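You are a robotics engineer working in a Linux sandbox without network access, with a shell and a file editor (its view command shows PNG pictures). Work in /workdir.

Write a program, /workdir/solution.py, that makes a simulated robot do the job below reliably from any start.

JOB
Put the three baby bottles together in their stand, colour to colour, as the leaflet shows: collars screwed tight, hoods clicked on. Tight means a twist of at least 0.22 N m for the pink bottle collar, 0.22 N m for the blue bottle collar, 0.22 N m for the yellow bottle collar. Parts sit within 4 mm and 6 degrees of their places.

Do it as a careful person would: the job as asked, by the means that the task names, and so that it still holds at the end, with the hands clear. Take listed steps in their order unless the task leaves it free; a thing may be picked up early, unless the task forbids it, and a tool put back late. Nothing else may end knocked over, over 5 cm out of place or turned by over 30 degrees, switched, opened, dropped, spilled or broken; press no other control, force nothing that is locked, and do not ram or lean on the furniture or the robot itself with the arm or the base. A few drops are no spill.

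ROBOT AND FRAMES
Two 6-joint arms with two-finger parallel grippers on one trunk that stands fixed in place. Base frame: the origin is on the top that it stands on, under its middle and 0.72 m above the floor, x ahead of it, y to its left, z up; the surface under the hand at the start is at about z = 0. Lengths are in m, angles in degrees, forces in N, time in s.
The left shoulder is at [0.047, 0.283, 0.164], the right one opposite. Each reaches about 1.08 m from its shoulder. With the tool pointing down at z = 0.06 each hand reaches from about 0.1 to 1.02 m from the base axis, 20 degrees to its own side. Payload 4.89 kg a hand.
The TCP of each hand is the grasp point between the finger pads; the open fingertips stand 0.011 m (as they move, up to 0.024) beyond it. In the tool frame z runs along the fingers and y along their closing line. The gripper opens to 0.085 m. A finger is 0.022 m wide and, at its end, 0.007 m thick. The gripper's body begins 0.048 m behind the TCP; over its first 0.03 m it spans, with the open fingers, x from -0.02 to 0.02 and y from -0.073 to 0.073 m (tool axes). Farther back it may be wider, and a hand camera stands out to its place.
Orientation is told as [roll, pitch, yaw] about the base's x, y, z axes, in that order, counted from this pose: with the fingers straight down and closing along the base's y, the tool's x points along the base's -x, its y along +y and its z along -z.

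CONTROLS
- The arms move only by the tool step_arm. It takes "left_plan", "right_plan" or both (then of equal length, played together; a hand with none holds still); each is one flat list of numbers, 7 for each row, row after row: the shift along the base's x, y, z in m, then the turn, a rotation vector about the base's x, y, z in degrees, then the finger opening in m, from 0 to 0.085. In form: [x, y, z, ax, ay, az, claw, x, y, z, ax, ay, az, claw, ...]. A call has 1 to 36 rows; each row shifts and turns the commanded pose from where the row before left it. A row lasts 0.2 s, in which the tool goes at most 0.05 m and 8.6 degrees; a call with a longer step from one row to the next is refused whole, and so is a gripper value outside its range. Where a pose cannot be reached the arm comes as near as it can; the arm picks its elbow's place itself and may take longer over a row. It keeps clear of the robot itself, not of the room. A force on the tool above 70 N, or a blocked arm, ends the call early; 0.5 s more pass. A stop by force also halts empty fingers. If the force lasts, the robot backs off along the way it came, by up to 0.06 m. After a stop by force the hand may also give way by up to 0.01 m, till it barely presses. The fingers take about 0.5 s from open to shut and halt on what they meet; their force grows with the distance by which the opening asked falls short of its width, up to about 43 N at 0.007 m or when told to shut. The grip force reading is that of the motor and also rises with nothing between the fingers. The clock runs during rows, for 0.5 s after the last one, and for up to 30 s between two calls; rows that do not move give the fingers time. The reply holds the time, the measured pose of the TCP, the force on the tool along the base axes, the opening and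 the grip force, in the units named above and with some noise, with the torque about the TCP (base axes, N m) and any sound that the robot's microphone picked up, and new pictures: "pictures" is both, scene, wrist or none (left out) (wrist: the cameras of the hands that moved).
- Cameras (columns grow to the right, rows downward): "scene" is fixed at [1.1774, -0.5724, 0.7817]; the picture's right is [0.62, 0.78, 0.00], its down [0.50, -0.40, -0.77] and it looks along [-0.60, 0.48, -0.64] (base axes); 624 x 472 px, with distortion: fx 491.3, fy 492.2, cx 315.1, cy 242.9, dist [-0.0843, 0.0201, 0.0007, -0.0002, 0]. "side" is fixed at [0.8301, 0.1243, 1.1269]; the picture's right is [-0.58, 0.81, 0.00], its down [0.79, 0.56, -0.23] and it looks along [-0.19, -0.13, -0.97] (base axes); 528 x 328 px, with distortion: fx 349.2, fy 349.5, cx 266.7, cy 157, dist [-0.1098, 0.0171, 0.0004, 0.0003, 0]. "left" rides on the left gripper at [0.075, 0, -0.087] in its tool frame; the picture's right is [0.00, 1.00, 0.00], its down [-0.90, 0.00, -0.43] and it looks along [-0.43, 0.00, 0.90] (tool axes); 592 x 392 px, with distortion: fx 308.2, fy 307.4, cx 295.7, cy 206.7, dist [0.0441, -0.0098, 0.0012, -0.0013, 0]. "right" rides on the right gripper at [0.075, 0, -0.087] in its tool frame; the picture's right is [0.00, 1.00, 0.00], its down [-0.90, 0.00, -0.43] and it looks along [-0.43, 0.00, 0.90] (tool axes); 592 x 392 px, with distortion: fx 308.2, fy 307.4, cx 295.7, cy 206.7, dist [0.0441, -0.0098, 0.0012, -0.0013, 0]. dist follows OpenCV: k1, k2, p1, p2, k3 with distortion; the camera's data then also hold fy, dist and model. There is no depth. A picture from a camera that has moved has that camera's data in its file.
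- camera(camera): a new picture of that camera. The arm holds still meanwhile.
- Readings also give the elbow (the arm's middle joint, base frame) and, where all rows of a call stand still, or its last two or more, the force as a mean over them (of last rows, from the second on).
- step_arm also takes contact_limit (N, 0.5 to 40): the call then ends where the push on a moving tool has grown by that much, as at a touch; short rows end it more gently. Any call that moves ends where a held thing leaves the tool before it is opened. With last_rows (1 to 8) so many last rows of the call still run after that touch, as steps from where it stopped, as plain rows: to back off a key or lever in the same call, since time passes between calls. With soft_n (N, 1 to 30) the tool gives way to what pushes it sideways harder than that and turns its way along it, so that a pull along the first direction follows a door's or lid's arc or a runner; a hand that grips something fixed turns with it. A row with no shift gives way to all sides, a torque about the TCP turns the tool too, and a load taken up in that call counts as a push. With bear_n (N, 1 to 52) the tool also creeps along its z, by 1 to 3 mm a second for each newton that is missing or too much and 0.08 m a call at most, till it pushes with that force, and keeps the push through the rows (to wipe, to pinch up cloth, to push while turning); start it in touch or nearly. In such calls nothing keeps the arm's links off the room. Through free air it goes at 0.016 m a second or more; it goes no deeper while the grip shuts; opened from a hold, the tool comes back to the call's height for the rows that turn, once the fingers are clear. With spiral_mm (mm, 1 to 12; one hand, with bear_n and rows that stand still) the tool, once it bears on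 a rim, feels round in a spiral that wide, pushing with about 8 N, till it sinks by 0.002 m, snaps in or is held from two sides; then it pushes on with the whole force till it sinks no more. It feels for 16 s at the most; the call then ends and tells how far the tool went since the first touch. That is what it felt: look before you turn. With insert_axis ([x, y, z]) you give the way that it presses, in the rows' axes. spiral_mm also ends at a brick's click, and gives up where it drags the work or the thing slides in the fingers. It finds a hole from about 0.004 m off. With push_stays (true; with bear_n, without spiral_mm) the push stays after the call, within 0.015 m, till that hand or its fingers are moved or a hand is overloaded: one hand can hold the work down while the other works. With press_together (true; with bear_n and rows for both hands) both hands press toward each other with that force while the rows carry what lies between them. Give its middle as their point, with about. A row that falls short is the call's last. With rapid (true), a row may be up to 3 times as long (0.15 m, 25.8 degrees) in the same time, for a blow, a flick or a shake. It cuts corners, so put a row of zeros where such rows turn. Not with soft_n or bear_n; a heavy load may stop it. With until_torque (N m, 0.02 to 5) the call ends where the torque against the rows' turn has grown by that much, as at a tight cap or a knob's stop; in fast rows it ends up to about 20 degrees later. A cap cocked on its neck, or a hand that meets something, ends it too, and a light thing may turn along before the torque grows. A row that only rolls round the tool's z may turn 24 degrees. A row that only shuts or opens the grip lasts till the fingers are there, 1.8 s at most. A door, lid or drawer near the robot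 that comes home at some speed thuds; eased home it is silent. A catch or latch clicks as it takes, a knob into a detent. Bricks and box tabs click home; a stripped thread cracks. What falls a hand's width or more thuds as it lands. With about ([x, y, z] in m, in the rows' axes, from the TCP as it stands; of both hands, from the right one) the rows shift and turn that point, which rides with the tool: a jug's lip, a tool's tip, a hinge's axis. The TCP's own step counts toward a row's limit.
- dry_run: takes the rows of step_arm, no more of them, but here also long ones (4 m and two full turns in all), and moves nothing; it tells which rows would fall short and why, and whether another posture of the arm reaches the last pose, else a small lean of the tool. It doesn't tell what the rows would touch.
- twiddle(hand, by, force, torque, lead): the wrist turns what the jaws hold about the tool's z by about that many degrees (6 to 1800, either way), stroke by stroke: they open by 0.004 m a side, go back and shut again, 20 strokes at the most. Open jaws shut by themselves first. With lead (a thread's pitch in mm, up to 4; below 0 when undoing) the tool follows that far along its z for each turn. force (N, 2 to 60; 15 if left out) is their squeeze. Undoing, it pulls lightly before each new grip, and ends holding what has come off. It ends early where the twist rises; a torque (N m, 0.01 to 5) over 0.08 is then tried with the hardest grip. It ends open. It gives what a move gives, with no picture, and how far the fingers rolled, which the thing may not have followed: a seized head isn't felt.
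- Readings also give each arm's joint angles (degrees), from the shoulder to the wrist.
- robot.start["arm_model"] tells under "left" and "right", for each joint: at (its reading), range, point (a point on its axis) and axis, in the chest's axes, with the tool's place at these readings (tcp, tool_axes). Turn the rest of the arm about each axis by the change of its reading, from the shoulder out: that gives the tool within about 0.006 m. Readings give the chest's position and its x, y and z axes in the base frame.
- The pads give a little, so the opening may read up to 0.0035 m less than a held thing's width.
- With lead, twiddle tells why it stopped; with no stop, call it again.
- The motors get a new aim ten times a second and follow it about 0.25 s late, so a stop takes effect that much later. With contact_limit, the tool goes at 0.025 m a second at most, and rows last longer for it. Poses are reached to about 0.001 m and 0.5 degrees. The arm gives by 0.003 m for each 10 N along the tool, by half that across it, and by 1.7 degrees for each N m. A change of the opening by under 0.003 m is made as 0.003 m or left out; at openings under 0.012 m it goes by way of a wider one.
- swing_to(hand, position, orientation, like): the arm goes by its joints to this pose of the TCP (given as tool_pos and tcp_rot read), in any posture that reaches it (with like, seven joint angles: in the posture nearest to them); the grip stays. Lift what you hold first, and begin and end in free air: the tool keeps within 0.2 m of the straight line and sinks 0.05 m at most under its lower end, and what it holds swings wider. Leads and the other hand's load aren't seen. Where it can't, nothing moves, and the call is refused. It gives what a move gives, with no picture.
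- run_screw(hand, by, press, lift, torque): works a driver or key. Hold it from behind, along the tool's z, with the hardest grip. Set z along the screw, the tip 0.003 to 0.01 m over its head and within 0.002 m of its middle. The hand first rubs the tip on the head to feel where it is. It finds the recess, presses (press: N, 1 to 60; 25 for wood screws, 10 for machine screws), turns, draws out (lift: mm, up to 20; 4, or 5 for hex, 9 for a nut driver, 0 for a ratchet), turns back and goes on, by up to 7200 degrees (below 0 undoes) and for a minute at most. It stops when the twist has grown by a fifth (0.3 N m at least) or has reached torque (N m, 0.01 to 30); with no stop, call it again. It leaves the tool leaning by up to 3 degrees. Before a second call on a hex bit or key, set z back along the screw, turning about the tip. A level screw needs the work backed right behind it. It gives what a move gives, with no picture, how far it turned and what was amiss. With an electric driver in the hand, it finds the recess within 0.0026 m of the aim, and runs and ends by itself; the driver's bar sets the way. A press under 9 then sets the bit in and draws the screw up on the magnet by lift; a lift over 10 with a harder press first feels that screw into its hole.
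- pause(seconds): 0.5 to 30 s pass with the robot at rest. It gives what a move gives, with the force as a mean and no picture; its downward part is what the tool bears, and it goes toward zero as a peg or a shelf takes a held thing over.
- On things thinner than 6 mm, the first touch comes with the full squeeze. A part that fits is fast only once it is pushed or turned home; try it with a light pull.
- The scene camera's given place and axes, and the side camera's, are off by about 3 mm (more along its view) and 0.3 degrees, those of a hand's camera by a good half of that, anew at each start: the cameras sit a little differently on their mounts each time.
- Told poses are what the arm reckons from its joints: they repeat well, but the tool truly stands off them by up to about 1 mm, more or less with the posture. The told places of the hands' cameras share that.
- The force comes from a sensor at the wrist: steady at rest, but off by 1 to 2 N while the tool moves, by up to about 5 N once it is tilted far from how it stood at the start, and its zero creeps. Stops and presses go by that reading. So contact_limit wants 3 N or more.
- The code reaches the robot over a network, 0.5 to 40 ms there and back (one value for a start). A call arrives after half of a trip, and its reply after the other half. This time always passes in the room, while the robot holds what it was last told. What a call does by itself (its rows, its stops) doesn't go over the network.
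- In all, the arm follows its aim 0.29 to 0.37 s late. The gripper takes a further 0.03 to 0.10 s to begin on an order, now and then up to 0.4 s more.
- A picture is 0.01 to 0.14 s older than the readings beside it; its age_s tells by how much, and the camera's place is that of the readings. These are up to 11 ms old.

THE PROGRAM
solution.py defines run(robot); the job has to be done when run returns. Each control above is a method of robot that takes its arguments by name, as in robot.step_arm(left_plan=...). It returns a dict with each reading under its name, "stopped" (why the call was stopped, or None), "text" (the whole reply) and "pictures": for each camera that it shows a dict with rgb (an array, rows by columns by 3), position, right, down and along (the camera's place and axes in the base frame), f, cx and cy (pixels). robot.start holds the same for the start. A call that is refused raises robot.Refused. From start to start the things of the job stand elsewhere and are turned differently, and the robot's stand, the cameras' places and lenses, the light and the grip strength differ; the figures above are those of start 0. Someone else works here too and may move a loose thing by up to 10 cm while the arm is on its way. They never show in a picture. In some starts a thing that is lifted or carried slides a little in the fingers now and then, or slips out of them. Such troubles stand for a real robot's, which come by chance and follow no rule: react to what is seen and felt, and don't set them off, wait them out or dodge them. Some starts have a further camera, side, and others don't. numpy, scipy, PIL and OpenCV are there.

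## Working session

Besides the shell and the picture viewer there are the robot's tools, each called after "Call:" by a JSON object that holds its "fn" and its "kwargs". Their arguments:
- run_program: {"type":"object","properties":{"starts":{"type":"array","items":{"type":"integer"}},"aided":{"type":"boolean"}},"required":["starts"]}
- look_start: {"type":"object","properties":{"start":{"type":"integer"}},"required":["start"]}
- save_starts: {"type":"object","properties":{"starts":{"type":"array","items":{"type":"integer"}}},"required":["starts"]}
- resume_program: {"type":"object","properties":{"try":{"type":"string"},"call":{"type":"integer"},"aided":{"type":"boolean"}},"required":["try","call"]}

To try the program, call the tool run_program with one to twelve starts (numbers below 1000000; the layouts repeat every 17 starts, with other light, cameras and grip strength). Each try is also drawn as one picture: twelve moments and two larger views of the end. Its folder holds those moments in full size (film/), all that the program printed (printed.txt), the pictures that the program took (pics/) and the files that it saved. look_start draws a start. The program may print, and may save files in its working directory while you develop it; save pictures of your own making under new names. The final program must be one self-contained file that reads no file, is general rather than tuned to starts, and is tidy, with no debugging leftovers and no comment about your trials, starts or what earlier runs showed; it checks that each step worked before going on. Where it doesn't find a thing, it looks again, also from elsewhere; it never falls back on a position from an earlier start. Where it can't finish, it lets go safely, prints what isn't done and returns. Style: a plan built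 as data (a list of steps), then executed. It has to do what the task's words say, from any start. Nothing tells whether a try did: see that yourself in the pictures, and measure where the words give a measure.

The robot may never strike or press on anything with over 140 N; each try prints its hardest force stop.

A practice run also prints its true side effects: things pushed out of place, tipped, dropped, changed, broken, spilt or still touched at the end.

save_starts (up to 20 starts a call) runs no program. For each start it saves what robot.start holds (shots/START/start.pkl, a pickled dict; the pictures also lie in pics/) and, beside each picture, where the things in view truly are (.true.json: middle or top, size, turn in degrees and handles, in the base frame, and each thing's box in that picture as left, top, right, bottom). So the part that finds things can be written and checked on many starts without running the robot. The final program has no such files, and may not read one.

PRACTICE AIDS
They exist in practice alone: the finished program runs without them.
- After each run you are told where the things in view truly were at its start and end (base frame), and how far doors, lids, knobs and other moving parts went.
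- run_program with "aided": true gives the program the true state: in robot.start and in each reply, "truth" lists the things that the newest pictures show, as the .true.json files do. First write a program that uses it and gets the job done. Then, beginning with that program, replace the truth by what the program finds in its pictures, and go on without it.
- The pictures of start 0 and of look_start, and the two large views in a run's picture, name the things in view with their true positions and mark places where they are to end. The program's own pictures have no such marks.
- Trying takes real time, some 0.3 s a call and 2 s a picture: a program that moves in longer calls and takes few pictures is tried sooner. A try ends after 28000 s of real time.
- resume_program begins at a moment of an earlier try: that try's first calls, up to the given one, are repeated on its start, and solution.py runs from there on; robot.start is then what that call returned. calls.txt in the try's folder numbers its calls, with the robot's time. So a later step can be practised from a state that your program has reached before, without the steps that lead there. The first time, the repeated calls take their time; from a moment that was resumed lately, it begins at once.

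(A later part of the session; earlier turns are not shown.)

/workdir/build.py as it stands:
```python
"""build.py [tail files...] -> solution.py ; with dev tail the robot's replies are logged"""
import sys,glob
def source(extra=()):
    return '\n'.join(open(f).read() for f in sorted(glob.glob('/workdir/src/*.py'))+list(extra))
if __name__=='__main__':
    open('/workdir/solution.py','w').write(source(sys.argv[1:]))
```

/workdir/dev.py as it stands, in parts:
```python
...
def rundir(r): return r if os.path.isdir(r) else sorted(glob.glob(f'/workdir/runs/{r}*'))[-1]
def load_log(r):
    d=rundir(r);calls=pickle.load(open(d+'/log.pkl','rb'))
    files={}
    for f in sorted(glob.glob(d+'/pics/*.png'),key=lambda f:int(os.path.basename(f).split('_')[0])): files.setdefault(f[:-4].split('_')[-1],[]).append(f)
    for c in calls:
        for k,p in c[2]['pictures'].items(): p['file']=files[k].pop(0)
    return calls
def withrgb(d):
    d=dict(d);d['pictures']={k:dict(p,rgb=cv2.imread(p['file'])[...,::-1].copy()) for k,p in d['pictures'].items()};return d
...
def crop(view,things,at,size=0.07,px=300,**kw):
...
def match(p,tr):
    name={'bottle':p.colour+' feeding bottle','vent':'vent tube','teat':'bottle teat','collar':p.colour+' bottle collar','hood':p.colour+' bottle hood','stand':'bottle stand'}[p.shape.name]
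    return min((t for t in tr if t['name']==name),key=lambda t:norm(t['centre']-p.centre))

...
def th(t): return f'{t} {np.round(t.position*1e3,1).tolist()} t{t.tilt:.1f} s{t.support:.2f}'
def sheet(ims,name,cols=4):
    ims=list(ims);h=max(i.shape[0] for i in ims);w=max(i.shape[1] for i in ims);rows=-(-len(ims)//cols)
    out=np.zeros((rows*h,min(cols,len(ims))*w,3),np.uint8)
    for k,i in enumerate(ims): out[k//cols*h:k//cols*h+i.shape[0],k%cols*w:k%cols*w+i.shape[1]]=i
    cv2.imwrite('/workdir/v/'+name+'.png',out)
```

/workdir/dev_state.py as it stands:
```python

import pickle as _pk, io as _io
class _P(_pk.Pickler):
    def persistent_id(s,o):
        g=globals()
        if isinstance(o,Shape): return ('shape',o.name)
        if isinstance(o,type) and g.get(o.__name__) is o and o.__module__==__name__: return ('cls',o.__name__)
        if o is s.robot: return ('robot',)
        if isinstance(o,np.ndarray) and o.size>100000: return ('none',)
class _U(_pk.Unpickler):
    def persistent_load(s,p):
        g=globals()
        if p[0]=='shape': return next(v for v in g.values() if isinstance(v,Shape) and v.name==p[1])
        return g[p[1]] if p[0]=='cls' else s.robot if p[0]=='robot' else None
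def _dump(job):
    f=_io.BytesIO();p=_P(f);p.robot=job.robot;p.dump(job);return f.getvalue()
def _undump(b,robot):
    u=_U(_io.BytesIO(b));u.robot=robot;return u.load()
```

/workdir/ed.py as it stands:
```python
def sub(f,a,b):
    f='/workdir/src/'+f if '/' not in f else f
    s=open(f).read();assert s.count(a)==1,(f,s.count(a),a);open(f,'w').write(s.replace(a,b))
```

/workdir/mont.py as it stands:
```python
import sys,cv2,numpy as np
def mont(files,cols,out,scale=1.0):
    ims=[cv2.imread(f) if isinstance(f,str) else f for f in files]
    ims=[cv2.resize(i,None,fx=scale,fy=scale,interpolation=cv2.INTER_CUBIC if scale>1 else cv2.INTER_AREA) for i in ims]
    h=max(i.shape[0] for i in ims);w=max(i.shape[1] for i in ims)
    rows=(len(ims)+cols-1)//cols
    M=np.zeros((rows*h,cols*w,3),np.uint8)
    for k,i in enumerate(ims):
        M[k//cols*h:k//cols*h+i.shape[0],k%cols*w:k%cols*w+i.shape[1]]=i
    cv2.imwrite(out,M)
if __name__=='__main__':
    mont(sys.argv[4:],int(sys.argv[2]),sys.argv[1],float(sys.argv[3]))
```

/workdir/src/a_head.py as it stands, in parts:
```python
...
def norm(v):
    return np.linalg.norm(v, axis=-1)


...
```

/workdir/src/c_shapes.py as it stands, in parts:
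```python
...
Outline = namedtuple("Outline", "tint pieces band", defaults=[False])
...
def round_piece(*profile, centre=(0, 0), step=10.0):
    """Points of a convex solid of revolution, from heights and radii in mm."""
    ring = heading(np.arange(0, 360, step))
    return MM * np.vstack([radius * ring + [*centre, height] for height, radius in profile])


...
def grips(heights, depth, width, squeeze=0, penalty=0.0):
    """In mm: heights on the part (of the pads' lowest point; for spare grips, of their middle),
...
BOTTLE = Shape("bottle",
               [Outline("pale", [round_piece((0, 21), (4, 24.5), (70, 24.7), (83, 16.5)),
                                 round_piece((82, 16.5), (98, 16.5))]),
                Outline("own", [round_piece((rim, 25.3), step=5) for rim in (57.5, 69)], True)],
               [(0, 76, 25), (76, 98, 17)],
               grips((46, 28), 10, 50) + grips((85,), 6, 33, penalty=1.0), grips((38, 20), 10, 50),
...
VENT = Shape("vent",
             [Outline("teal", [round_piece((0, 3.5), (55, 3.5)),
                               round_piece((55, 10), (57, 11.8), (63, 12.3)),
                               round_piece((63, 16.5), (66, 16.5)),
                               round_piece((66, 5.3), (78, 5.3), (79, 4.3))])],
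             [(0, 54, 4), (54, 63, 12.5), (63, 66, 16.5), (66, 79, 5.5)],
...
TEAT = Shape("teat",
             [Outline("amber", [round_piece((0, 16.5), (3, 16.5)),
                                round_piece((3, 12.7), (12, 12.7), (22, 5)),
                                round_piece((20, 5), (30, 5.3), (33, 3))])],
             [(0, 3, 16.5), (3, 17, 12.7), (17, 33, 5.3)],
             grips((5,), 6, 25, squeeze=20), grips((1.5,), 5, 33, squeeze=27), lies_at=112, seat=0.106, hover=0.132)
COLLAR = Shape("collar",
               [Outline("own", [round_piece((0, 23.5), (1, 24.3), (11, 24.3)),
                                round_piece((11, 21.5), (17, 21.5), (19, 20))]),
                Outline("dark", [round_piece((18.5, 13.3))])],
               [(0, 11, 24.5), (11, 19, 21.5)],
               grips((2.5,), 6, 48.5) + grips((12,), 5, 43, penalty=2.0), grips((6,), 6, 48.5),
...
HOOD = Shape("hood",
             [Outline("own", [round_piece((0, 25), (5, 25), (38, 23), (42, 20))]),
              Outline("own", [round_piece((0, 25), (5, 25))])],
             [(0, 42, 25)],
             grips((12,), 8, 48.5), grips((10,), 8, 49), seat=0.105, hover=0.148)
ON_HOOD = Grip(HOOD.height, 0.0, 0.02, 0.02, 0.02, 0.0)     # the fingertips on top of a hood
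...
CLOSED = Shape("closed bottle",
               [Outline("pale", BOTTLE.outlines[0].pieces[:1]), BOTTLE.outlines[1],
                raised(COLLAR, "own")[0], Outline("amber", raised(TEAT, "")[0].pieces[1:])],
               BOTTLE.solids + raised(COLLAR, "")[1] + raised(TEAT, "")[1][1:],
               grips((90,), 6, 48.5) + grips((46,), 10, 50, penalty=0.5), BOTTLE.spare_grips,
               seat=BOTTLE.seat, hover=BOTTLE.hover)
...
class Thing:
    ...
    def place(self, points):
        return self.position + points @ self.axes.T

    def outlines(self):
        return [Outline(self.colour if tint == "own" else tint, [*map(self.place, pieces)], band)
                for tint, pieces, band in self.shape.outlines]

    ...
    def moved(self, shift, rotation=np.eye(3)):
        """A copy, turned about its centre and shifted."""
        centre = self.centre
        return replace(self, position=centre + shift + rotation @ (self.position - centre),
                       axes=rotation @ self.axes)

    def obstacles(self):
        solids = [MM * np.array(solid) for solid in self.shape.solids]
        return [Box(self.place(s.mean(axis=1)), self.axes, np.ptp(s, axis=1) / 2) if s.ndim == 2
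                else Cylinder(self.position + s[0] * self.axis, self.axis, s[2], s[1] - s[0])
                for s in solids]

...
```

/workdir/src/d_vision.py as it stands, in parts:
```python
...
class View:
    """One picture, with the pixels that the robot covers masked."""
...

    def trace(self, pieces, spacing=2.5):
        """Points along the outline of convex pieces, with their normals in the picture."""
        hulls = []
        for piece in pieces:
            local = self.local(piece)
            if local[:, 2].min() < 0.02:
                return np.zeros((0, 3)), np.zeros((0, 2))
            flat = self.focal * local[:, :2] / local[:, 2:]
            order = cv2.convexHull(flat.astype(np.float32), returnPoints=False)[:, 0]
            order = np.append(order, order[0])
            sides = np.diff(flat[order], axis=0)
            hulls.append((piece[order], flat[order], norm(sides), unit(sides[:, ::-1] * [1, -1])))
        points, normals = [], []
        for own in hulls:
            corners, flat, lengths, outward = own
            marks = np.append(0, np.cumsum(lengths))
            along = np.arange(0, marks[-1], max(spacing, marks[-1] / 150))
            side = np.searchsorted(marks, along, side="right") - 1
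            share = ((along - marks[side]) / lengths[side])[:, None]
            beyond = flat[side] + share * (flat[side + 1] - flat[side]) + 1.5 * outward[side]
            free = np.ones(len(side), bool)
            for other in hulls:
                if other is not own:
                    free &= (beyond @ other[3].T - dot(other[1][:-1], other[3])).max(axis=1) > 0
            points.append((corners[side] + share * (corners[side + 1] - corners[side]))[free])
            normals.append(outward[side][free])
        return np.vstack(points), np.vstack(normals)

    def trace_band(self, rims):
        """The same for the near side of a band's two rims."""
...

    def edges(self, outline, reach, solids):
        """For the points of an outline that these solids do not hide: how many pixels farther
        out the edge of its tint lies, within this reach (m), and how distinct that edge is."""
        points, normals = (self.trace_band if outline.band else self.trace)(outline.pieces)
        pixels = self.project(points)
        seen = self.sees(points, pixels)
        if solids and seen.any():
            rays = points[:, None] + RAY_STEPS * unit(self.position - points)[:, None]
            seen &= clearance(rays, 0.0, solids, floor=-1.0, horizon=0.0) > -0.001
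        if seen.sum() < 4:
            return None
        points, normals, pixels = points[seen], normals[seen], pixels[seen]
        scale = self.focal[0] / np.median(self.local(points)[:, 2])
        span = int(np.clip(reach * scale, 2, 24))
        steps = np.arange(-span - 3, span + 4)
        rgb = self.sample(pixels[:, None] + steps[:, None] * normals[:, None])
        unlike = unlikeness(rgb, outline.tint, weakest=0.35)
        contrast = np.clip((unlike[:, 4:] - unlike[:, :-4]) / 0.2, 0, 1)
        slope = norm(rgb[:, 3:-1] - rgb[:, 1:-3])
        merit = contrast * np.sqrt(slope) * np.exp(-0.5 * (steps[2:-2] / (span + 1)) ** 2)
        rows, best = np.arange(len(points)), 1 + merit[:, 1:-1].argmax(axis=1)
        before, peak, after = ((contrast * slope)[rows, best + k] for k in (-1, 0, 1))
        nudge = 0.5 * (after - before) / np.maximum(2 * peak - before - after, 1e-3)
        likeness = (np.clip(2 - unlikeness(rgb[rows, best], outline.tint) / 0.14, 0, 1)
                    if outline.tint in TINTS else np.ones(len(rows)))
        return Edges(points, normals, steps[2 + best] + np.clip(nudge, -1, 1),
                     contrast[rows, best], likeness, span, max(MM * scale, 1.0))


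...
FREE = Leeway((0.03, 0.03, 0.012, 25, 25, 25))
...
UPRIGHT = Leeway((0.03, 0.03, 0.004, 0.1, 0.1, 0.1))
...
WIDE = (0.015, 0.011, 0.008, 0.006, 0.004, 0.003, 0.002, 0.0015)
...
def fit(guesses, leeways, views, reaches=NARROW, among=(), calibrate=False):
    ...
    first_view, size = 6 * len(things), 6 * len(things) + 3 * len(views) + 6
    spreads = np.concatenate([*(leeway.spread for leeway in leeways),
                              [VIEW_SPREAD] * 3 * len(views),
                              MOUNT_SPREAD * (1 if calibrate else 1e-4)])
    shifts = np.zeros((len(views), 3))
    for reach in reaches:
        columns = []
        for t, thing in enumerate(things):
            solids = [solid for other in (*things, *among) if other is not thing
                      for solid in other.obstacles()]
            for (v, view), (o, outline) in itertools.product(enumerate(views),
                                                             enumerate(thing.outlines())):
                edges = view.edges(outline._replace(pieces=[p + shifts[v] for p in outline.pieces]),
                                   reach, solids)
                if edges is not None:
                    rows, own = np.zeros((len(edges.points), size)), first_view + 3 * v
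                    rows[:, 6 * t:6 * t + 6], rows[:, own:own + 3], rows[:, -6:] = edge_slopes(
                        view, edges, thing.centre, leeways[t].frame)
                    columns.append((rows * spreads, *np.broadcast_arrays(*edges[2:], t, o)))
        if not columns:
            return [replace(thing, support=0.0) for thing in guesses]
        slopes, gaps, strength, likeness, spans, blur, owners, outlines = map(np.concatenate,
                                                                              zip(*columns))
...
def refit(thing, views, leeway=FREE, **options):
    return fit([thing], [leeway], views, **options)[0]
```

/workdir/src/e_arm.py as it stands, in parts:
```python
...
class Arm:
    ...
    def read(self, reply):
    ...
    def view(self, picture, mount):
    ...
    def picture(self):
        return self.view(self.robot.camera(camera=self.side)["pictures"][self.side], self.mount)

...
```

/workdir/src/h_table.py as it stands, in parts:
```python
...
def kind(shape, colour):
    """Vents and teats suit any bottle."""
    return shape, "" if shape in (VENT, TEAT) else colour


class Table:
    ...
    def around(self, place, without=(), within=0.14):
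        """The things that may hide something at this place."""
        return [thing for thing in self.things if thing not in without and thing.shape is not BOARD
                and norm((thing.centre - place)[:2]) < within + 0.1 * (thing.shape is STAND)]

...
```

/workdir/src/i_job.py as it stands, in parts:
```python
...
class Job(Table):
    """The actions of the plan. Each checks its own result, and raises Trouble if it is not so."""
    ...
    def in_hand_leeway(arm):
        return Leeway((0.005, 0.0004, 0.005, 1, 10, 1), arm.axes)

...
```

View /workdir/runs/021_start2/film.png

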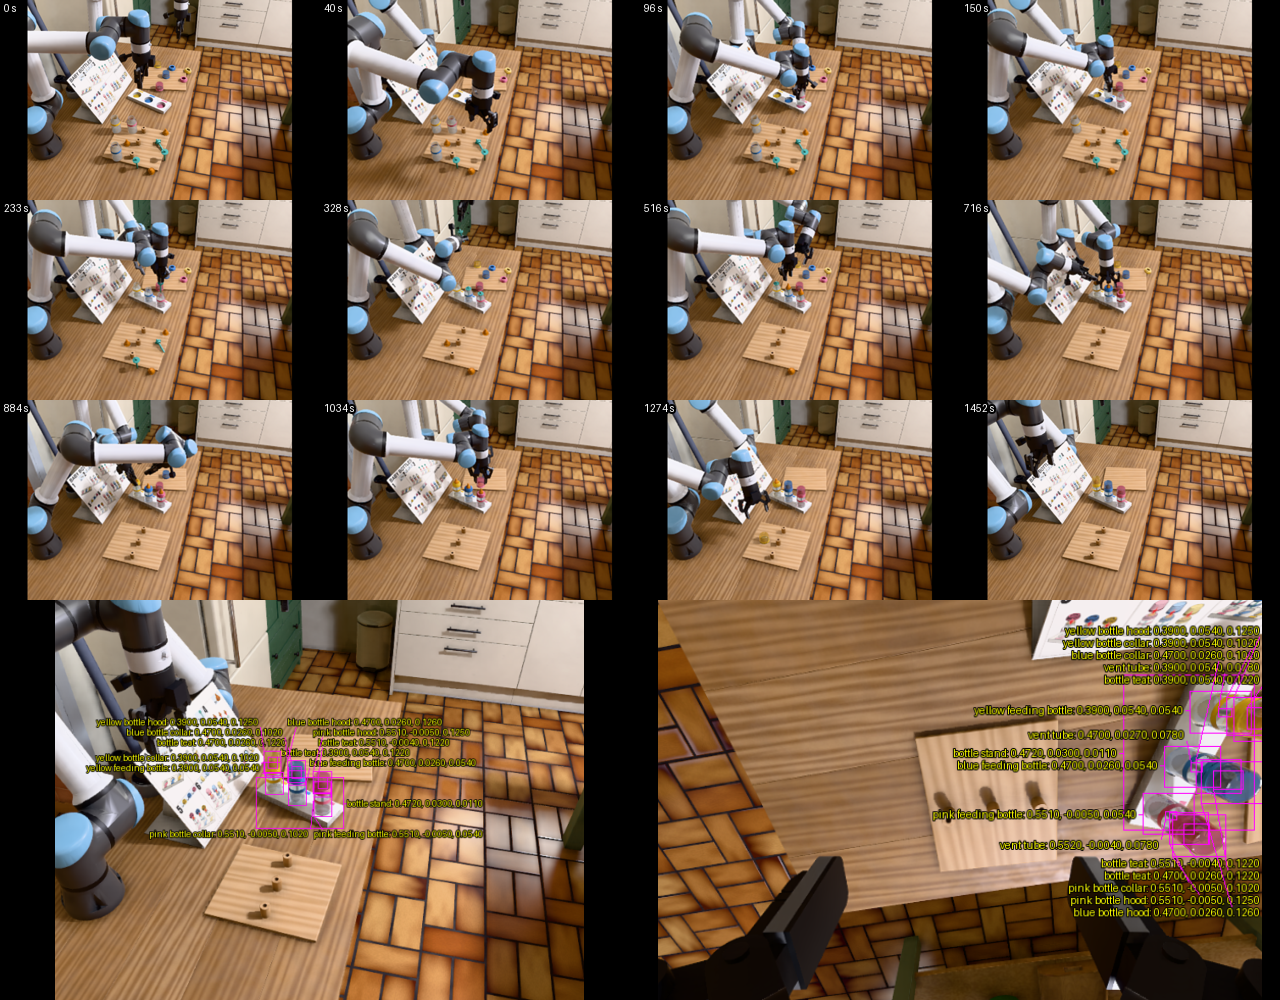

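```bash
cd /workdir && tail -1 runs/021_start2/trace.txt; cat >> dev.py <<'EOF'
def pics(r,lo,hi):
    """(call, name, picture) of a stretch of calls"""
    return [(i,k,withrgb(c[2])['pictures'][k]) for i,c in enumerate(load_log(r)) if lo<=i<=hi for k in c[2]['pictures']]
def show(r,lo,hi,name='a',cols=3,scale=0.75,at=None,size=0.07,px=300):
    ims=[]
    for i,k,p in pics(r,lo,hi):
        if at is None: im=cv2.resize(p['rgb'][...,::-1],None,fx=scale,fy=scale,interpolation=cv2.INTER_AREA)
        else: im=crop(View(p,np.zeros(6)),[],np.array(at),size,px)
        cv2.putText(im,f'{i} {k}',(4,14),0,0.5,(0,255,0),1);ims.append(im)
    sheet(ims,name,cols)
def rows(r,lo,hi,side):
    for i,(n,kw,d) in enumerate(load_log(r)):
        if lo<=i<=hi and n=='step_arm' and side+'_plan' in kw:
            p=np.reshape(kw[side+'_plan'],(-1,7));print(i,len(p),(p[:,:3].sum(0)*1e3).round(1),p[:,3:6].sum(0).round(0),'o%.1f'%(p[-1,6]*1e3),{k:v for k,v in kw.items() if 'plan' not in k} or '','|',np.round(np.array(d[side+'_tool_pos'])*1e3,1),'F',np.round(d[side+'_ft_force'],1),'T',np.round(d[side+'_wrist_torque'],2),'w%.1f'%(d[side+'_gripper_width']*1e3),d[side+'_gripper_force'],(d['stopped'] or '')[:60],[l for l in d['text'].split('\n') if 'heard' in l] or '')
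EOF
python3 -c "
from dev import *
show('021',641,650,at=(.39,.054,.15),size=.06,cols=4)
rows('021',631,640,'left');rows('021',575,591,'right');rows('021',352,380,'left')"
```

```text
cpu 136.344937547
632 13 [23.7 41.2 -0.5] [ -8.   4. -90.] o85.0  | [424.  426.8 169.4] F [1.  0.  0.8] T [ 0.02  0.15 -0.04] w85.1 0.0  
634 4 [  7.3 -28.  -66.8] [17.  3. -5.] o66.5  | [431.7 398.5 103.2] F [-0.5  0.5  0.7] T [-0.09 -0.04  0.  ] w67.2 0.0  
636 2 [  0.6  -0.3 -17.9] [-0.  1. -0.] o66.5  | [431.7 398.3  84.9] F [0.1 0.4 0.9] T [-0.07  0.02  0.01] w67.2 0.1  
637 11 [  1.1  -2.2 -41.5] [-0.  0. -0.] o66.5 {'contact_limit': 6} | [433.3 395.9  42.6] F [-0.1  0.7  0.9] T [-0.11  0.    0.02] w67.2 0.0  
638 2 [0. 0. 0.] [0. 0. 0.] o0.0  | [433.3 395.9  43.4] F [-0.2  0.9  0.4] T [-0.13  0.    0.01] w44.0 41.3  
639 5 [ 0.  0. 60.] [0. 0. 0.] o0.0  | [432.9 395.8 102.9] F [ 0.1  0.5 -0.3] T [-0.1   0.02 -0.03] w44.0 41.1  
640 17 [ -44.8 -338.   100.4] [  14.  -15. -108.] o0.0  | [388.6  58.2 203.3] F [0.9 0.4 0.7] T [-0.05  0.18 -0.02] w44.0 41.4  
576 1 [-0.4 -0.  -0.4] [-1. -0.  0.] o0.0  | [548.9  -4.3 184. ] F [ 0.1 -0.2  0.3] T [ 0.03 -0.01 -0.02] w44.0 41.5  
577 18 [  0.    0.  -44.3] [0. 0. 0.] o0.0 {'contact_limit': 4} | [548.4  -4.5 149. ] F [0.8 0.  1. ] T [-0.01  0.12 -0.03] w48.3 43.0 stopped in row 16 (right hand): the force on the tool change 
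578 8 [0. 0. 0.] [0. 0. 0.] o0.0 {'bear_n': 7, 'insert_axis': [0, 0, -1]} | [548.5  -4.3 148.8] F [ 0.  -0.2  6.7] T [ 0.    0.25 -0.02] w48.3 42.0  
579 8 [0. 0. 0.] [0. 0. 0.] o0.0 {'bear_n': 7, 'insert_axis': [0, 0, -1], 'spiral_mm': 3} | [548.1  -1.3 142.5] F [0.2 0.1 1.4] T [ 0.01  0.05 -0.02] w48.3 42.9 stopped in row 8 (right hand): it sank and bears again, or i 
580 2 [0. 0. 0.] [0. 0. 0.] o66.5  | [548.1  -1.3 142.5] F [0.4 0.3 0.6] T [-0.02  0.05 -0.02] w66.4 0.1  
581 5 [-5.9  2.  59.7] [0. 0. 0.] o66.5  | [541.5   0.4 201.7] F [0.4 0.1 0.3] T [ 0.    0.03 -0.04] w66.4 0.0  
585 2 [ 8.3 -5.9 29.8] [2. 6. 1.] o20.0  | [549.7  -5.6 231.6] F [0.2 0.3 0.1] T [-0.04 -0.02 -0.04] w20.0 0.1  
587 2 [  0.   -2.1 -12.9] [ 0.  0. -0.] o20.0  | [549.8  -7.6 219. ] F [0.4 0.1 0.7] T [-0.01  0.03 -0.01] w20.0 0.0  
588 11 [ -0.   -0.1 -42.3] [ 0. -0.  0.] o20.0 {'contact_limit': 6} | [550.1  -7.6 177. ] F [0.  0.1 0.5] T [ 0.   -0.03 -0.02] w20.0 0.2  
589 6 [0. 0. 0.] [0. 0. 0.] o20.0 {'bear_n': 15} | [550.8  -7.4 169.9] F [-0.6 -1.4 15.8] T [-0.01  0.11 -0.03] w20.3 0.6  
590 6 [0. 0. 0.] [0. 0. 0.] o20.0 {'bear_n': 25} | [551.1  -7.3 169.6] F [-2.1 -2.6 24.4] T [-0.03  0.2  -0.03] w20.8 1.8  
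591 6 [0. 0. 0.] [0. 0. 0.] o20.0 {'bear_n': 34} | [550.8  -7.3 168.7] F [-3.5 -3.5 33. ] T [-0.12  0.37 -0.04] w21.1 3.7  ['heard: snap']
352 28 [0. 0. 0.] [   0.    0. -330.] o0.0 {'bear_n': 6, 'until_torque': 0.15} | [550.4  -5.8 120.6] F [-1.5  0.8  4.8] T [0.22 0.   0.02] w48.8 42.8  
353 2 [0. 0. 0.] [0. 0. 0.] o66.5  | [550.4  -5.9 120.6] F [-0.1 -0.1  0.6] T [ 0.02 -0.01  0.  ] w66.9 0.1  
354 16 [0. 0. 0.] [ -1.  -2. 330.] o66.5  | [550.6  -6.  118.2] F [0.5 0.  0.8] T [ 0.01  0.07 -0.01] w66.9 0.0  
355 2 [0. 0. 0.] [0. 0. 0.] o0.0  | [550.4  -6.1 118.6] F [0.4 0.3 0.6] T [-0.02  0.06 -0.02] w48.8 42.4  
356 28 [0. 0. 0.] [  -1.    0. -330.] o0.0 {'bear_n': 6, 'until_torque': 0.15} | [550.3  -6.2 116.8] F [ 0.3 -0.6  0.5] T [-0.09  0.12 -0.03] w48.8 42.4 stopped in row 21 (left hand): the torque grew by the amount 
357 2 [0. 0. 0.] [0. 0. 0.] o66.5  | [550.3  -6.1 116.7] F [ 0.6 -0.3  0.2] T [ 0.03  0.07 -0.02] w66.9 0.0  
358 5 [ 0.3 -0.2 60. ] [0. 0. 0.] o66.5  | [551.4  -5.7 176.3] F [ 0.2 -0.2 -0.3] T [ 0.01  0.03 -0.01] w66.9 0.0  
363 9 [-1. -1.  0.] [-0. -0. 65.] o66.5  | [550.7  -7.3 176.1] F [ 0.7 -0.3 -0.1] T [ 0.03  0.09 -0.02] w66.9 0.0  
365 2 [ -1.6   1.4 -15.3] [ 0. -0.  0.] o66.5  | [549.3  -5.  161.1] F [ 0.1 -0.1  0.9] T [ 0.02  0.01 -0.01] w66.9 0.0  
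366 11 [ -0.2  -0.9 -42.3] [-0.  0.  0.] o66.5 {'contact_limit': 6} | [548.4  -6.3 119.3] F [0.3 0.1 0.9] T [ 0.    0.05 -0.01] w66.9 0.1  
367 2 [0. 0. 0.] [0. 0. 0.] o0.0  | [548.3  -5.9 119.7] F [0.2 0.2 1. ] T [-0.02  0.01  0.01] w48.3 42.8  
373 2 [0. 0. 0.] [0. 0. 0.] o66.5  | [549.1  -6.9 119.7] F [ 0.6  0.1 -0.2] T [-0.02  0.09 -0.01] w67.2 0.0  
374 3 [0. 0. 0.] [ 0.  0. -0.] o66.5  | [549.1  -6.9 119.7] F [ 0.5  0.2 -0.1] T [-0.03  0.09 -0.01] w67.2 0.0  
375 2 [0. 0. 0.] [0. 0. 0.] o0.0  | [549.3  -6.2 120. ] F [1.8 1.5 0.1] T [ 0.33 -0.22 -0.08] w48.3 42.6  
376 36 [0. 0. 0.] [  0.   0. -28.] o0.0 {'until_torque': 0.25} | [549.6  -6.  120. ] F [0.5 0.5 0.4] T [ 0.04  0.   -0.04] w48.3 43.4 stopped in row 5 (left hand): the torque grew by the amount  
377 1 [0. 0. 0.] [ 0.  0. -3.] o0.0  | [549.9  -6.1 120.2] F [ 1.3 -0.2  0.5] T [-0.15  0.2   0.55] w48.3 42.5  
378 2 [0. 0. 0.] [0. 0. 0.] o66.5  | [549.9  -6.2 120.2] F [0.6 0.1 0.6] T [-0.01  0.07  0.  ] w67.2 0.1  
379 5 [-0.1 -0.5 60. ] [0. 0. 0.] o66.5  | [549.4  -6.3 180.4] F [ 0.   0.  -0.1] T [-0.01  0.01 -0.02] w67.2 0.0  
```

View /workdir/v/a.png

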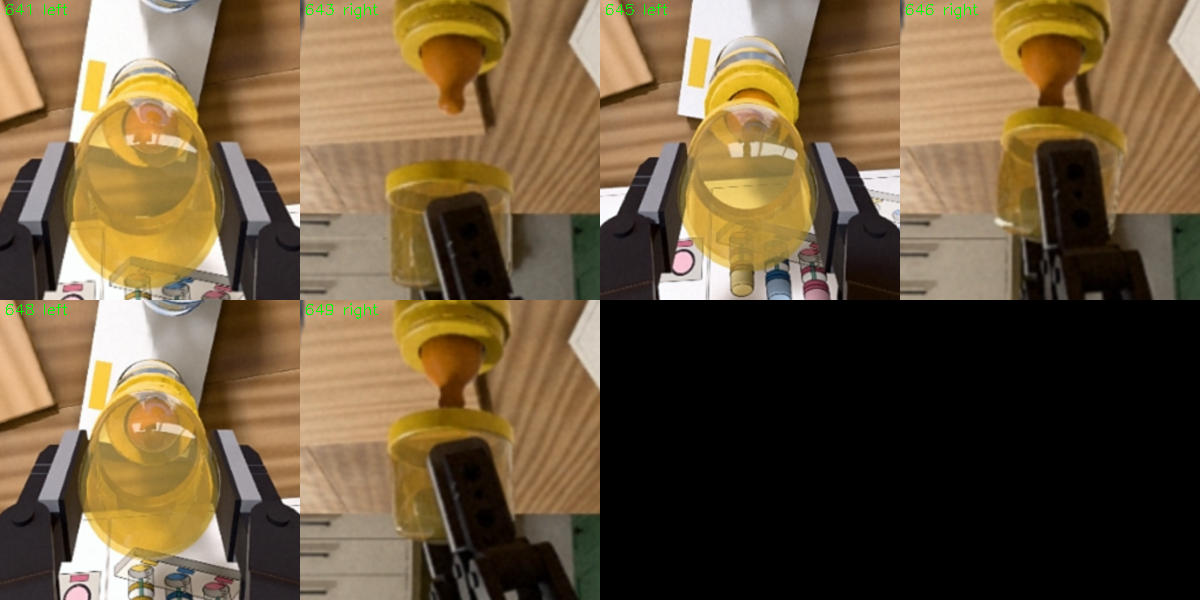

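```bash
cd /workdir && python3 -c "
from dev import *
c=load_log('021')
print([t for t in c[643][2]['truth'] if 'yellow' in t['name']][-1]); print(type(c[643][2]['truth']), 'truth' in c[642][2], len(c[642][2].get('truth',[])))
print(c[356][2]['text'][:900])
print(c[579][2]['stopped'])
rows('021',435,447,'left');rows('021',536,546,'right');rows('021',56,61,'right')
for i in (53,56,57,58,59,60,61,62,63):
    print(i,c[i][0],[(t['name'],t['centre'],t.get('tilt')) for t in c[i][2].get('truth',[]) if t['name'] in('pink feeding bottle','bottle stand')])
"
```

```text
{'name': 'yellow bottle hood', 'centre': [0.391, 0.058, 0.187], 'size': [0.05, 0.05, 0.042], 'yaw': -33.0, 'tilt': 1, 'foot_top_z': [0.166, 0.209]}
<class 'list'> True 16
time_s: 636.9
left_tool_pos: [0.5503, -0.0062, 0.1168]
left_tcp_rot: [-0.3, 0.2, -94.9]
left_ft_force: [0.3, -0.6, 0.5]
left_wrist_torque: [-0.09, 0.12, -0.03]
left_gripper_width: 0.0488
left_gripper_force: 42.4
left_joint angles: [29.1, 26.8, 0.0, 91.3, 117.6, 90.1, -65.8]
left_elbow: [0.224, 0.321, 0.5442]
right_tool_pos: [0.3221, -0.3303, 0.4559]
right_tcp_rot: [-0.1, 0.0, -9.8]
right_ft_force: [-0.2, 0.2, 0.1]
right_wrist_torque: [-0.02, -0.05, -0.02]
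right_gripper_width: 0.0851
right_gripper_force: 0.1
right_joint angles: [-10.0, -30.0, 0.0, 95.0, 64.9, 90.1, -0.1]
right_elbow: [-0.148, -0.3759, 0.5321]
left joints allow a turn about the tool's z of: [110.0, -240.0]
chest position: [0.0003, 0.0001, 0.1639]
chest axes: [[1.0, 0.0, 0.0], [0.0, 1.0, 0.0], [0.0, 0.0, 1.0]]
stopped in row 21 (left hand): the torque grew by the amount asked; the commanded pose is now the measured one
stopped in row 8 (right hand): it sank and bears again, or is held from two sides; the commanded pose is now the measured one
440 2 [0. 0. 0.] [0. 0. 0.] o66.5  | [437.5 108.4 302.8] F [ 2.4 -0.6  1.8] T [ 0.14  0.44 -0.04] w66.4 0.0  
441 3 [0. 0. 0.] [0. 0. 0.] o66.5  | [437.5 108.4 302.8] F [ 2.5 -0.6  1.5] T [ 0.13  0.43 -0.05] w66.4 0.0  
442 2 [0. 0. 0.] [0. 0. 0.] o0.0  | [437.2 108.8 303.1] F [ 1.7 -0.3  2.4] T [0.27 0.53 0.16] w48.3 42.5  
443 36 [0. 0. 0.] [ 17.  -9. -21.] o0.0 {'until_torque': 0.25} | [437.4 109.5 302.5] F [2.5 0.1 2.4] T [ 0.03  0.44 -0.06] w48.3 42.2 stopped in row 3 (left hand): the torque grew by the amount  
444 1 [0. 0. 0.] [ 2. -1. -2.] o0.0  | [437.9 109.8 302.7] F [ 2.7 -0.5  3.1] T [-0.24  0.77  0.5 ] w48.3 42.2  
445 2 [0. 0. 0.] [0. 0. 0.] o66.5  | [436.9 109.6 302.7] F [ 2.3 -0.7  2.5] T [ 0.17  0.5  -0.03] w67.2 0.1  
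446 2 [0. 0. 0.] [0. 0. 0.] o0.0  | [436.5 109.6 303. ] F [ 2.1 -0.1  2.3] T [-0.07  0.42 -0.2 ] w48.8 42.5  
540 2 [0. 0. 0.] [0. 0. 0.] o66.5  | [389.5  54.4 118.4] F [0.  0.  0.4] T [ 0.   -0.01 -0.02] w66.4 0.1  
541 3 [0. 0. 0.] [-0.  0.  0.] o66.5  | [389.5  54.4 118.4] F [ 0.3 -0.3  0.3] T [ 0.03  0.01 -0.03] w66.4 0.2  
542 2 [0. 0. 0.] [0. 0. 0.] o0.0  | [389.5  54.3 118.5] F [-0.4 -1.2  3.8] T [-0.14  0.08 -0.1 ] w48.8 43.1  
543 36 [0. 0. 0.] [  0.  -0. -29.] o0.0 {'until_torque': 0.25} | [389.3  54.3 118.6] F [0.8 0.2 0.5] T [ 0.14 -0.02 -0.13] w48.8 42.7 stopped in row 3 (right hand): the torque grew by the amount 
544 1 [0. 0. 0.] [ 0. -0. -3.] o0.0  | [389.   54.1 118.7] F [-0.5 -0.6  0.4] T [-0.06 -0.05  0.48] w48.8 42.0  
545 2 [0. 0. 0.] [0. 0. 0.] o66.5  | [389.   54.1 118.6] F [-0.3  0.   0.2] T [ 0.01 -0.06 -0.02] w66.4 0.0  
546 5 [-0.4  0.1 60. ] [0. 0. 0.] o66.5  | [388.9  54.4 178.5] F [-0.1  0.2  0.4] T [-0.03 -0.05 -0.04] w66.4 0.0  
57 1 [-0.7  0.5 -0.4] [-0.  0. -0.] o0.0  | [547.9  -7.6 103.7] F [ 0.4 -0.3  0. ] T [ 0.02  0.05 -0.02] w49.9 42.4  
58 13 [  0.    0.  -32.3] [0. 0. 0.] o0.0 {'contact_limit': 4} | [548.7  -6.9  87.5] F [ 0.   0.1 -0.1] T [-0.01 -0.01 -0.03] w49.9 43.0 stopped in row 9 (right hand): the force on the tool changed 
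59 8 [0. 0. 0.] [0. 0. 0.] o0.0 {'bear_n': 7, 'insert_axis': [0, 0, -1]} | [548.6  -7.   76.7] F [ 1.2 -0.2  1. ] T [-0.02 -0.03  0.01] w49.9 42.7  
60 8 [0. 0. 0.] [0. 0. 0.] o0.0 {'bear_n': 7, 'insert_axis': [0, 0, -1], 'spiral_mm': 3} | [548.2  -4.2  73.7] F [-4.1 -4.6  9.8] T [-0.24 -0.06  0.23] w49.9 42.5  
61 2 [0. 0. 0.] [0. 0. 0.] o68.0  | [548.1  -4.2  73.6] F [0.1 0.1 0.1] T [-0.02 -0.02 -0.01] w68.8 0.1  
53 camera [('bottle stand', [0.471, 0.027, 0.011], 0), ('pink feeding bottle', [0.55, -0.007, 0.104], 0)]
56 camera [('bottle stand', [0.471, 0.027, 0.011], 0), ('pink feeding bottle', [0.549, -0.007, 0.085], 1)]
57 step_arm [('bottle stand', [0.471, 0.027, 0.011], 0), ('pink feeding bottle', [0.548, -0.007, 0.084], 1)]
58 step_arm [('bottle stand', [0.471, 0.027, 0.011], 0), ('pink feeding bottle', [0.549, -0.006, 0.068], 1)]
59 step_arm [('bottle stand', [0.471, 0.027, 0.011], 0), ('pink feeding bottle', [0.549, -0.007, 0.057], 2)]
60 step_arm [('bottle stand', [0.471, 0.029, 0.011], 0), ('pink feeding bottle', [0.549, -0.004, 0.054], 1)]
61 step_arm [('bottle stand', [0.471, 0.029, 0.011], 0), ('pink feeding bottle', [0.548, -0.004, 0.054], 0)]
62 step_arm [('bottle stand', [0.471, 0.029, 0.011], 0), ('pink feeding bottle', [0.548, -0.004, 0.054], 0)]
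63 camera [('bottle stand', [0.471, 0.029, 0.011], 0), ('pink feeding bottle', [0.548, -0.004, 0.054], 0)]
```

```bash
cd /workdir && cat >> dev.py <<'EOF'
import functools
@functools.lru_cache(4)
def cached_log(r): return load_log(r)
def job_at(r,call):
    """state of the step running at this call, with the arms as they were then"""
    f=max(f for f in glob.glob(rundir(r)+'/state*.pkl') if int(f[-8:-4])<=call)
    job=_undump(open(f,'rb').read(),None if 0 else object());set_arms(job,r,call);return job
def set_arms(job,r,call):
    d=next(c[2] for c in cached_log(r)[call::-1] if 'left_tool_pos' in c[2])
    for a in job.arms: a.read(d)
def view_at(job,r,call):
    set_arms(job,r,call);(k,p),=withrgb(cached_log(r)[call][2])['pictures'].items();arm=job.arms[k=='right'];v=arm.view(p,arm.mount);v.name=k;return v
NAMES={'bottle':'%s feeding bottle','vent':'vent tube','teat':'bottle teat','collar':'%s bottle collar','hood':'%s bottle hood','stand':'bottle stand','closed bottle':'%s feeding bottle'}
def true_at(r,call,thing):
    n=NAMES[thing.shape.name];n=n%thing.colour if '%' in n else n
    c=thing.place(np.array([0,0,.049])) if thing.shape is CLOSED else thing.centre
    ts=[t for t in cached_log(r)[call][2]['truth'] if t['name']==n]
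    t=min(ts,key=lambda t:norm(t['centre']-c),default=None)
    return t and ((c-t['centre'])*1e3,t['tilt'],np.array(t['centre']))
EOF
cat > t25.py <<'EOF'
from dev import *
ims=[]
for col,calls in (('yellow',(641,643)),('pink',(561,563)),('blue',(605,607))):
    job=job_at('021',calls[0]);vs=[view_at(job,'021',c) for c in calls]
    h=Thing(HOOD,col,np.zeros(3),np.eye(3));e,tilt,c=true_at('021',calls[1],h);h=h.moved(c-h.centre);print(c,tilt)
    h=refit(h,vs,UPRIGHT);print(th(h),true_at('021',calls[1],h))
    ims+=[crop(v,[h],h.centre,.04,400) for v in vs]
sheet(ims[::2]+ims[1::2],'a',3)
EOF
python3 t25.py
```

```text
[0.391 0.058 0.187] 1
yellow hood [389.8, 56.6, 166.1] t0.0 s0.49 (array([-1.2262, -1.382 ,  0.0697]), 1, array([0.391, 0.058, 0.187]))
[ 0.55  -0.006  0.186] 0
pink hood [549.1, -5.7, 165.2] t0.0 s0.42 (array([-0.8774,  0.3444,  0.1663]), 0, array([ 0.55 , -0.006,  0.186]))
[0.468 0.025 0.187] 1
blue hood [467.0, 24.6, 166.2] t0.0 s0.52 (array([-0.9759, -0.4263,  0.2334]), 1, array([0.468, 0.025, 0.187]))
```

View /workdir/v/a.png

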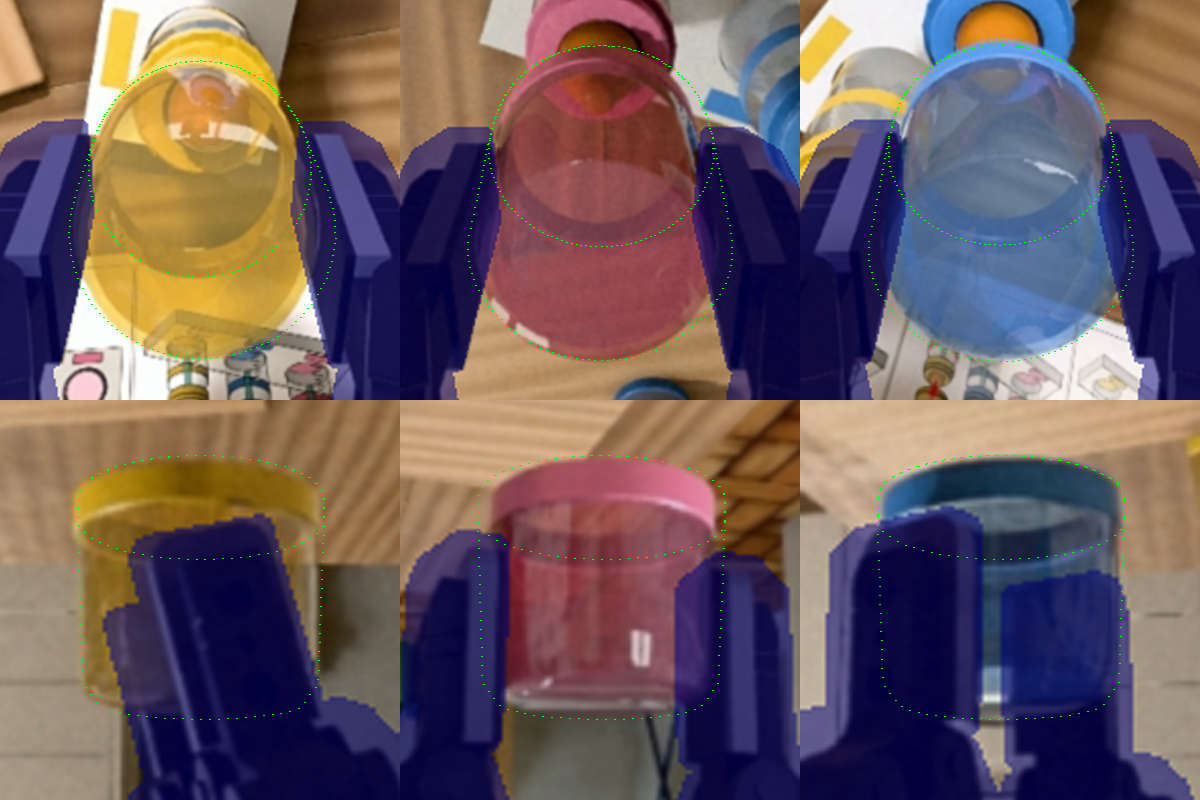

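```bash
cd /workdir && python3 - <<'EOF'
from ed import sub
sub('c_shapes.py','''             [Outline("own", [round_piece((0, 25), (5, 25), (38, 23), (42, 20))]),
              Outline("own", [round_piece((0, 25), (5, 25))])],
             [(0, 42, 25)],
             grips((12,), 8, 48.5), grips((10,), 8, 49), seat=0.105, hover=0.148)''','''             [Outline("own", [round_piece((0, 24.8), (6.5, 24.8), (39, 23.2), (42, 21))]),
              Outline("own", [round_piece((rim, 24.8), step=5) for rim in (0, 6.5)], True)],
             [(0, 42, 25)],
             grips((12,), 8, 48, squeeze=43), grips((16,), 8, 48, squeeze=43),
             seat=0.105, hover=0.148)''')
sub('d_vision.py','''    def trace(self, pieces, spacing=2.5):
        """Points along the outline of convex pieces, with their normals in the picture."""
        hulls = []
        for piece in pieces:
            local = self.local(piece)
            if local[:, 2].min() < 0.02:
                return np.zeros((0, 3)), np.zeros((0, 2))
            flat = self.focal * local[:, :2] / local[:, 2:]
''','''    def trace(self, pieces, alike=(), spacing=2.5):
        """Points along the outline of convex pieces, with their normals in the picture. It does
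        not show against other pieces that are alike in tint."""
        hulls = []
        if min(self.local(piece)[:, 2].min() for piece in pieces) < 0.02:
            return np.zeros((0, 3)), np.zeros((0, 2))
        for piece in (*pieces, *alike):
            local = self.local(piece)
            flat = self.focal * local[:, :2] / np.maximum(local[:, 2:], 0.02)
''')
sub('d_vision.py','''        for own in hulls:
''','''        for own in hulls[:len(pieces)]:
''')
sub('d_vision.py','''    def edges(self, outline, reach, solids):''','''    def edges(self, outline, reach, solids, alike):''')
sub('d_vision.py','''        points, normals = (self.trace_band if outline.band else self.trace)(outline.pieces)
''','''        points, normals = (self.trace_band(outline.pieces) if outline.band
                           else self.trace(outline.pieces, alike))
''')
sub('d_vision.py','''            solids = [solid for other in (*things, *among) if other is not thing
                      for solid in other.obstacles()]
''','''            others = [other for other in (*things, *among) if other is not thing]
            solids = [solid for other in others for solid in other.obstacles()]
            backdrop = [outline for other in others for outline in other.outlines()]
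''')
sub('d_vision.py','''                edges = view.edges(outline._replace(pieces=[p + shifts[v] for p in outline.pieces]),
                                   reach, solids)
''','''                alike = [piece for tint, pieces, band in backdrop for piece in pieces
                         if tint == outline.tint and not band]
                edges = view.edges(outline._replace(pieces=[p + shifts[v] for p in outline.pieces]),
                                   reach, solids, alike)
''')
open('src/d_vision.py','a').write('''

def settle(thing, views, leeway=FREE, **options):
    """Refit a thing, but change its tilt only where the pictures clearly call for that."""
    steady = refit(thing, views, leeway._replace(spread=(*leeway.spread[:3], 0.1, 0.1, 0.1)),
                   **options)
    tilted = refit(thing, views, leeway, **options)
    return tilted if tilted.support > steady.support + 0.04 else steady
''')
EOF
cat > t26.py <<'EOF'
from dev import *
import re
r=sys.argv[1];log=cached_log(r);step=None
SH={s.name:s for s in (BOTTLE,VENT,TEAT,COLLAR,HOOD,CLOSED)}
for line in open(rundir(r)+'/trace.txt'):
    if m:=re.match(r'\[(\d+)\] > (?:put|tighten) (.*) (\w+)$',line): shape,col=SH[m[2]],m[3]
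    if (m:=re.match(r'\[(\d+)\] > align (\w+)',line)) and shape.name in sys.argv[2:]:
        cs=[i for i in range(int(m[1]),int(m[1])+8) if log[i][0]=='camera'][:2]
        job=job_at(r,cs[0]);vs=[view_at(job,r,c) for c in cs];arm=job.arms[m[2]=='right']
        g=Thing(*kind(shape,col),np.zeros(3),np.eye(3));g=g.moved(arm.position+0.02*arm.axes[:,2]-g.centre);e,tilt,c=true_at(r,cs[1],g);g=g.moved(-e/1e3+[.001,0,.001])
        among=job.around(g.centre);lw=Job.in_hand_leeway(arm)._replace(spread=(.005,.001,.005,1,10,1))
        a=refit(g,vs,lw._replace(spread=(.005,.001,.005,.1,.1,.1)),reaches=WIDE,among=among);b=refit(g,vs,lw,reaches=WIDE,among=among)
        print(cs,g,'true tilt',tilt,'| steady %.2f'%a.support,true_at(r,cs[1],a)[0].round(1),'| free %.2f t%.1f'%(b.support,b.tilt),true_at(r,cs[1],b)[0].round(1))
EOF
python3 t26.py 021 bottle vent teat collar hood "closed bottle"
```

```text
[51, 53] pink bottle true tilt 0 | steady 0.70 [-1.5  0.5  1.3] | free 0.73 t2.2 [-1.5  0.4  1.5]
[77, 79] blue bottle true tilt 1 | steady 0.52 [-0.3  0.1  0.8] | free 0.37 t5.5 [-0.7  0.1  4. ]
[102, 104] yellow bottle true tilt 1 | steady 0.46 [ 0.3 -1.8  1.2] | free 0.54 t5.3 [0.1 0.7 0.4]
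[126, 128] vent true tilt 0 | steady 0.84 [-0.2  0.9  1.3] | free 0.81 t0.7 [0.  0.7 1.2]
[150, 152] vent true tilt 1 | steady 0.81 [-0.1  0.1  0.5] | free 0.82 t0.8 [-0.2  0.1  0.7]
[186, 188] vent true tilt 1 | steady 0.79 [-0.8 -0.5  1.4] | free 0.82 t1.0 [-0.6 -0.6  1.4]
[234, 236] vent true tilt 1 | steady 0.83 [ 0.1 -1.   1. ] | free 0.85 t1.0 [-0.2  0.   0.8]
[258, 260] teat true tilt 1 | steady 0.56 [-0.6  0.4  0.7] | free 0.56 t1.4 [-0.6  0.6  0.5]
[282, 284] teat true tilt 0 | steady 0.67 [-0.4  0.1  0.1] | free 0.71 t2.3 [-0.6  0.3 -0.3]
[306, 308] teat true tilt 1 | steady 0.47 [ 0.3 -0.2  0.5] | free 0.50 t11.7 [ 0.7  0.9 -0.3]
[332, 334] pink collar true tilt 1 | steady 0.83 [ 0.3 -0.5  0.9] | free 0.84 t1.0 [ 0.3 -0.6  0.8]
[394, 396] blue collar true tilt 0 | steady 0.81 [-0.2 -1.   1.1] | free 0.82 t0.6 [-0.2 -1.   1.1]
[451, 453] blue closed bottle true tilt 1 | steady 0.39 [ 0.4 -0.8  0.8] | free 0.39 t0.8 [-0.1 -0.6  0.8]
[476, 478] yellow collar true tilt 1 | steady 0.68 [ 0.5 -0.6  1. ] | free 0.66 t19.7 [ 1.8 -0.1  1.5]
[493, 495] yellow collar true tilt 3 | steady 0.86 [-0.3 -0.7  0.1] | free 0.87 t2.3 [-0.2 -0.8  0.4]
[561, 563] pink hood true tilt 0 | steady 0.52 [ 1.1  1.7 -0.9] | free 0.49 t7.0 [ 0.8  0.8 -1.2]
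[605, 607] blue hood true tilt 1 | steady 0.69 [-2.1 -1.  -0.9] | free 0.68 t2.3 [-2.2 -0.9 -1.1]
[641, 643] yellow hood true tilt 1 | steady 0.59 [-0.8 -0.7 -0.5] | free 0.63 t3.4 [-1.4 -0.2 -0.6]
[714, 716] yellow hood true tilt 0 | steady 0.64 [ 0.4 -0.4 -0.9] | free 0.65 t1.6 [ 0.5 -0.4 -1.1]
```

```bash
cd /workdir && cat > t27.py <<'EOF'
from dev import *
r='021';ims=[]
for cs,shape,col,side in (((102,104),BOTTLE,'yellow',1),((476,478),COLLAR,'yellow',0),((306,308),TEAT,'',1),((77,79),BOTTLE,'blue',1)):
    job=job_at(r,cs[0]);vs=[view_at(job,r,c) for c in cs];arm=job.arms[side]
    g=Thing(*kind(shape,col),np.zeros(3),np.eye(3));g=g.moved(arm.position+0.02*arm.axes[:,2]-g.centre);e,tilt,c=true_at(r,cs[1],g);g=g.moved(-e/1e3+[.001,0,.001])
    among=job.around(g.centre);lw=Job.in_hand_leeway(arm)._replace(spread=(.005,.001,.005,1,10,1))
    a=refit(g,vs,lw._replace(spread=(.005,.001,.005,.1,.1,.1)),reaches=WIDE,among=among);b=refit(g,vs,lw,reaches=WIDE,among=among)
    ims+=[crop(v,[a,b],g.centre,.07 if shape is BOTTLE else .04,350) for v in vs]
sheet(ims,'a',4)
EOF
python3 t27.py
```

```text
(no output)
```

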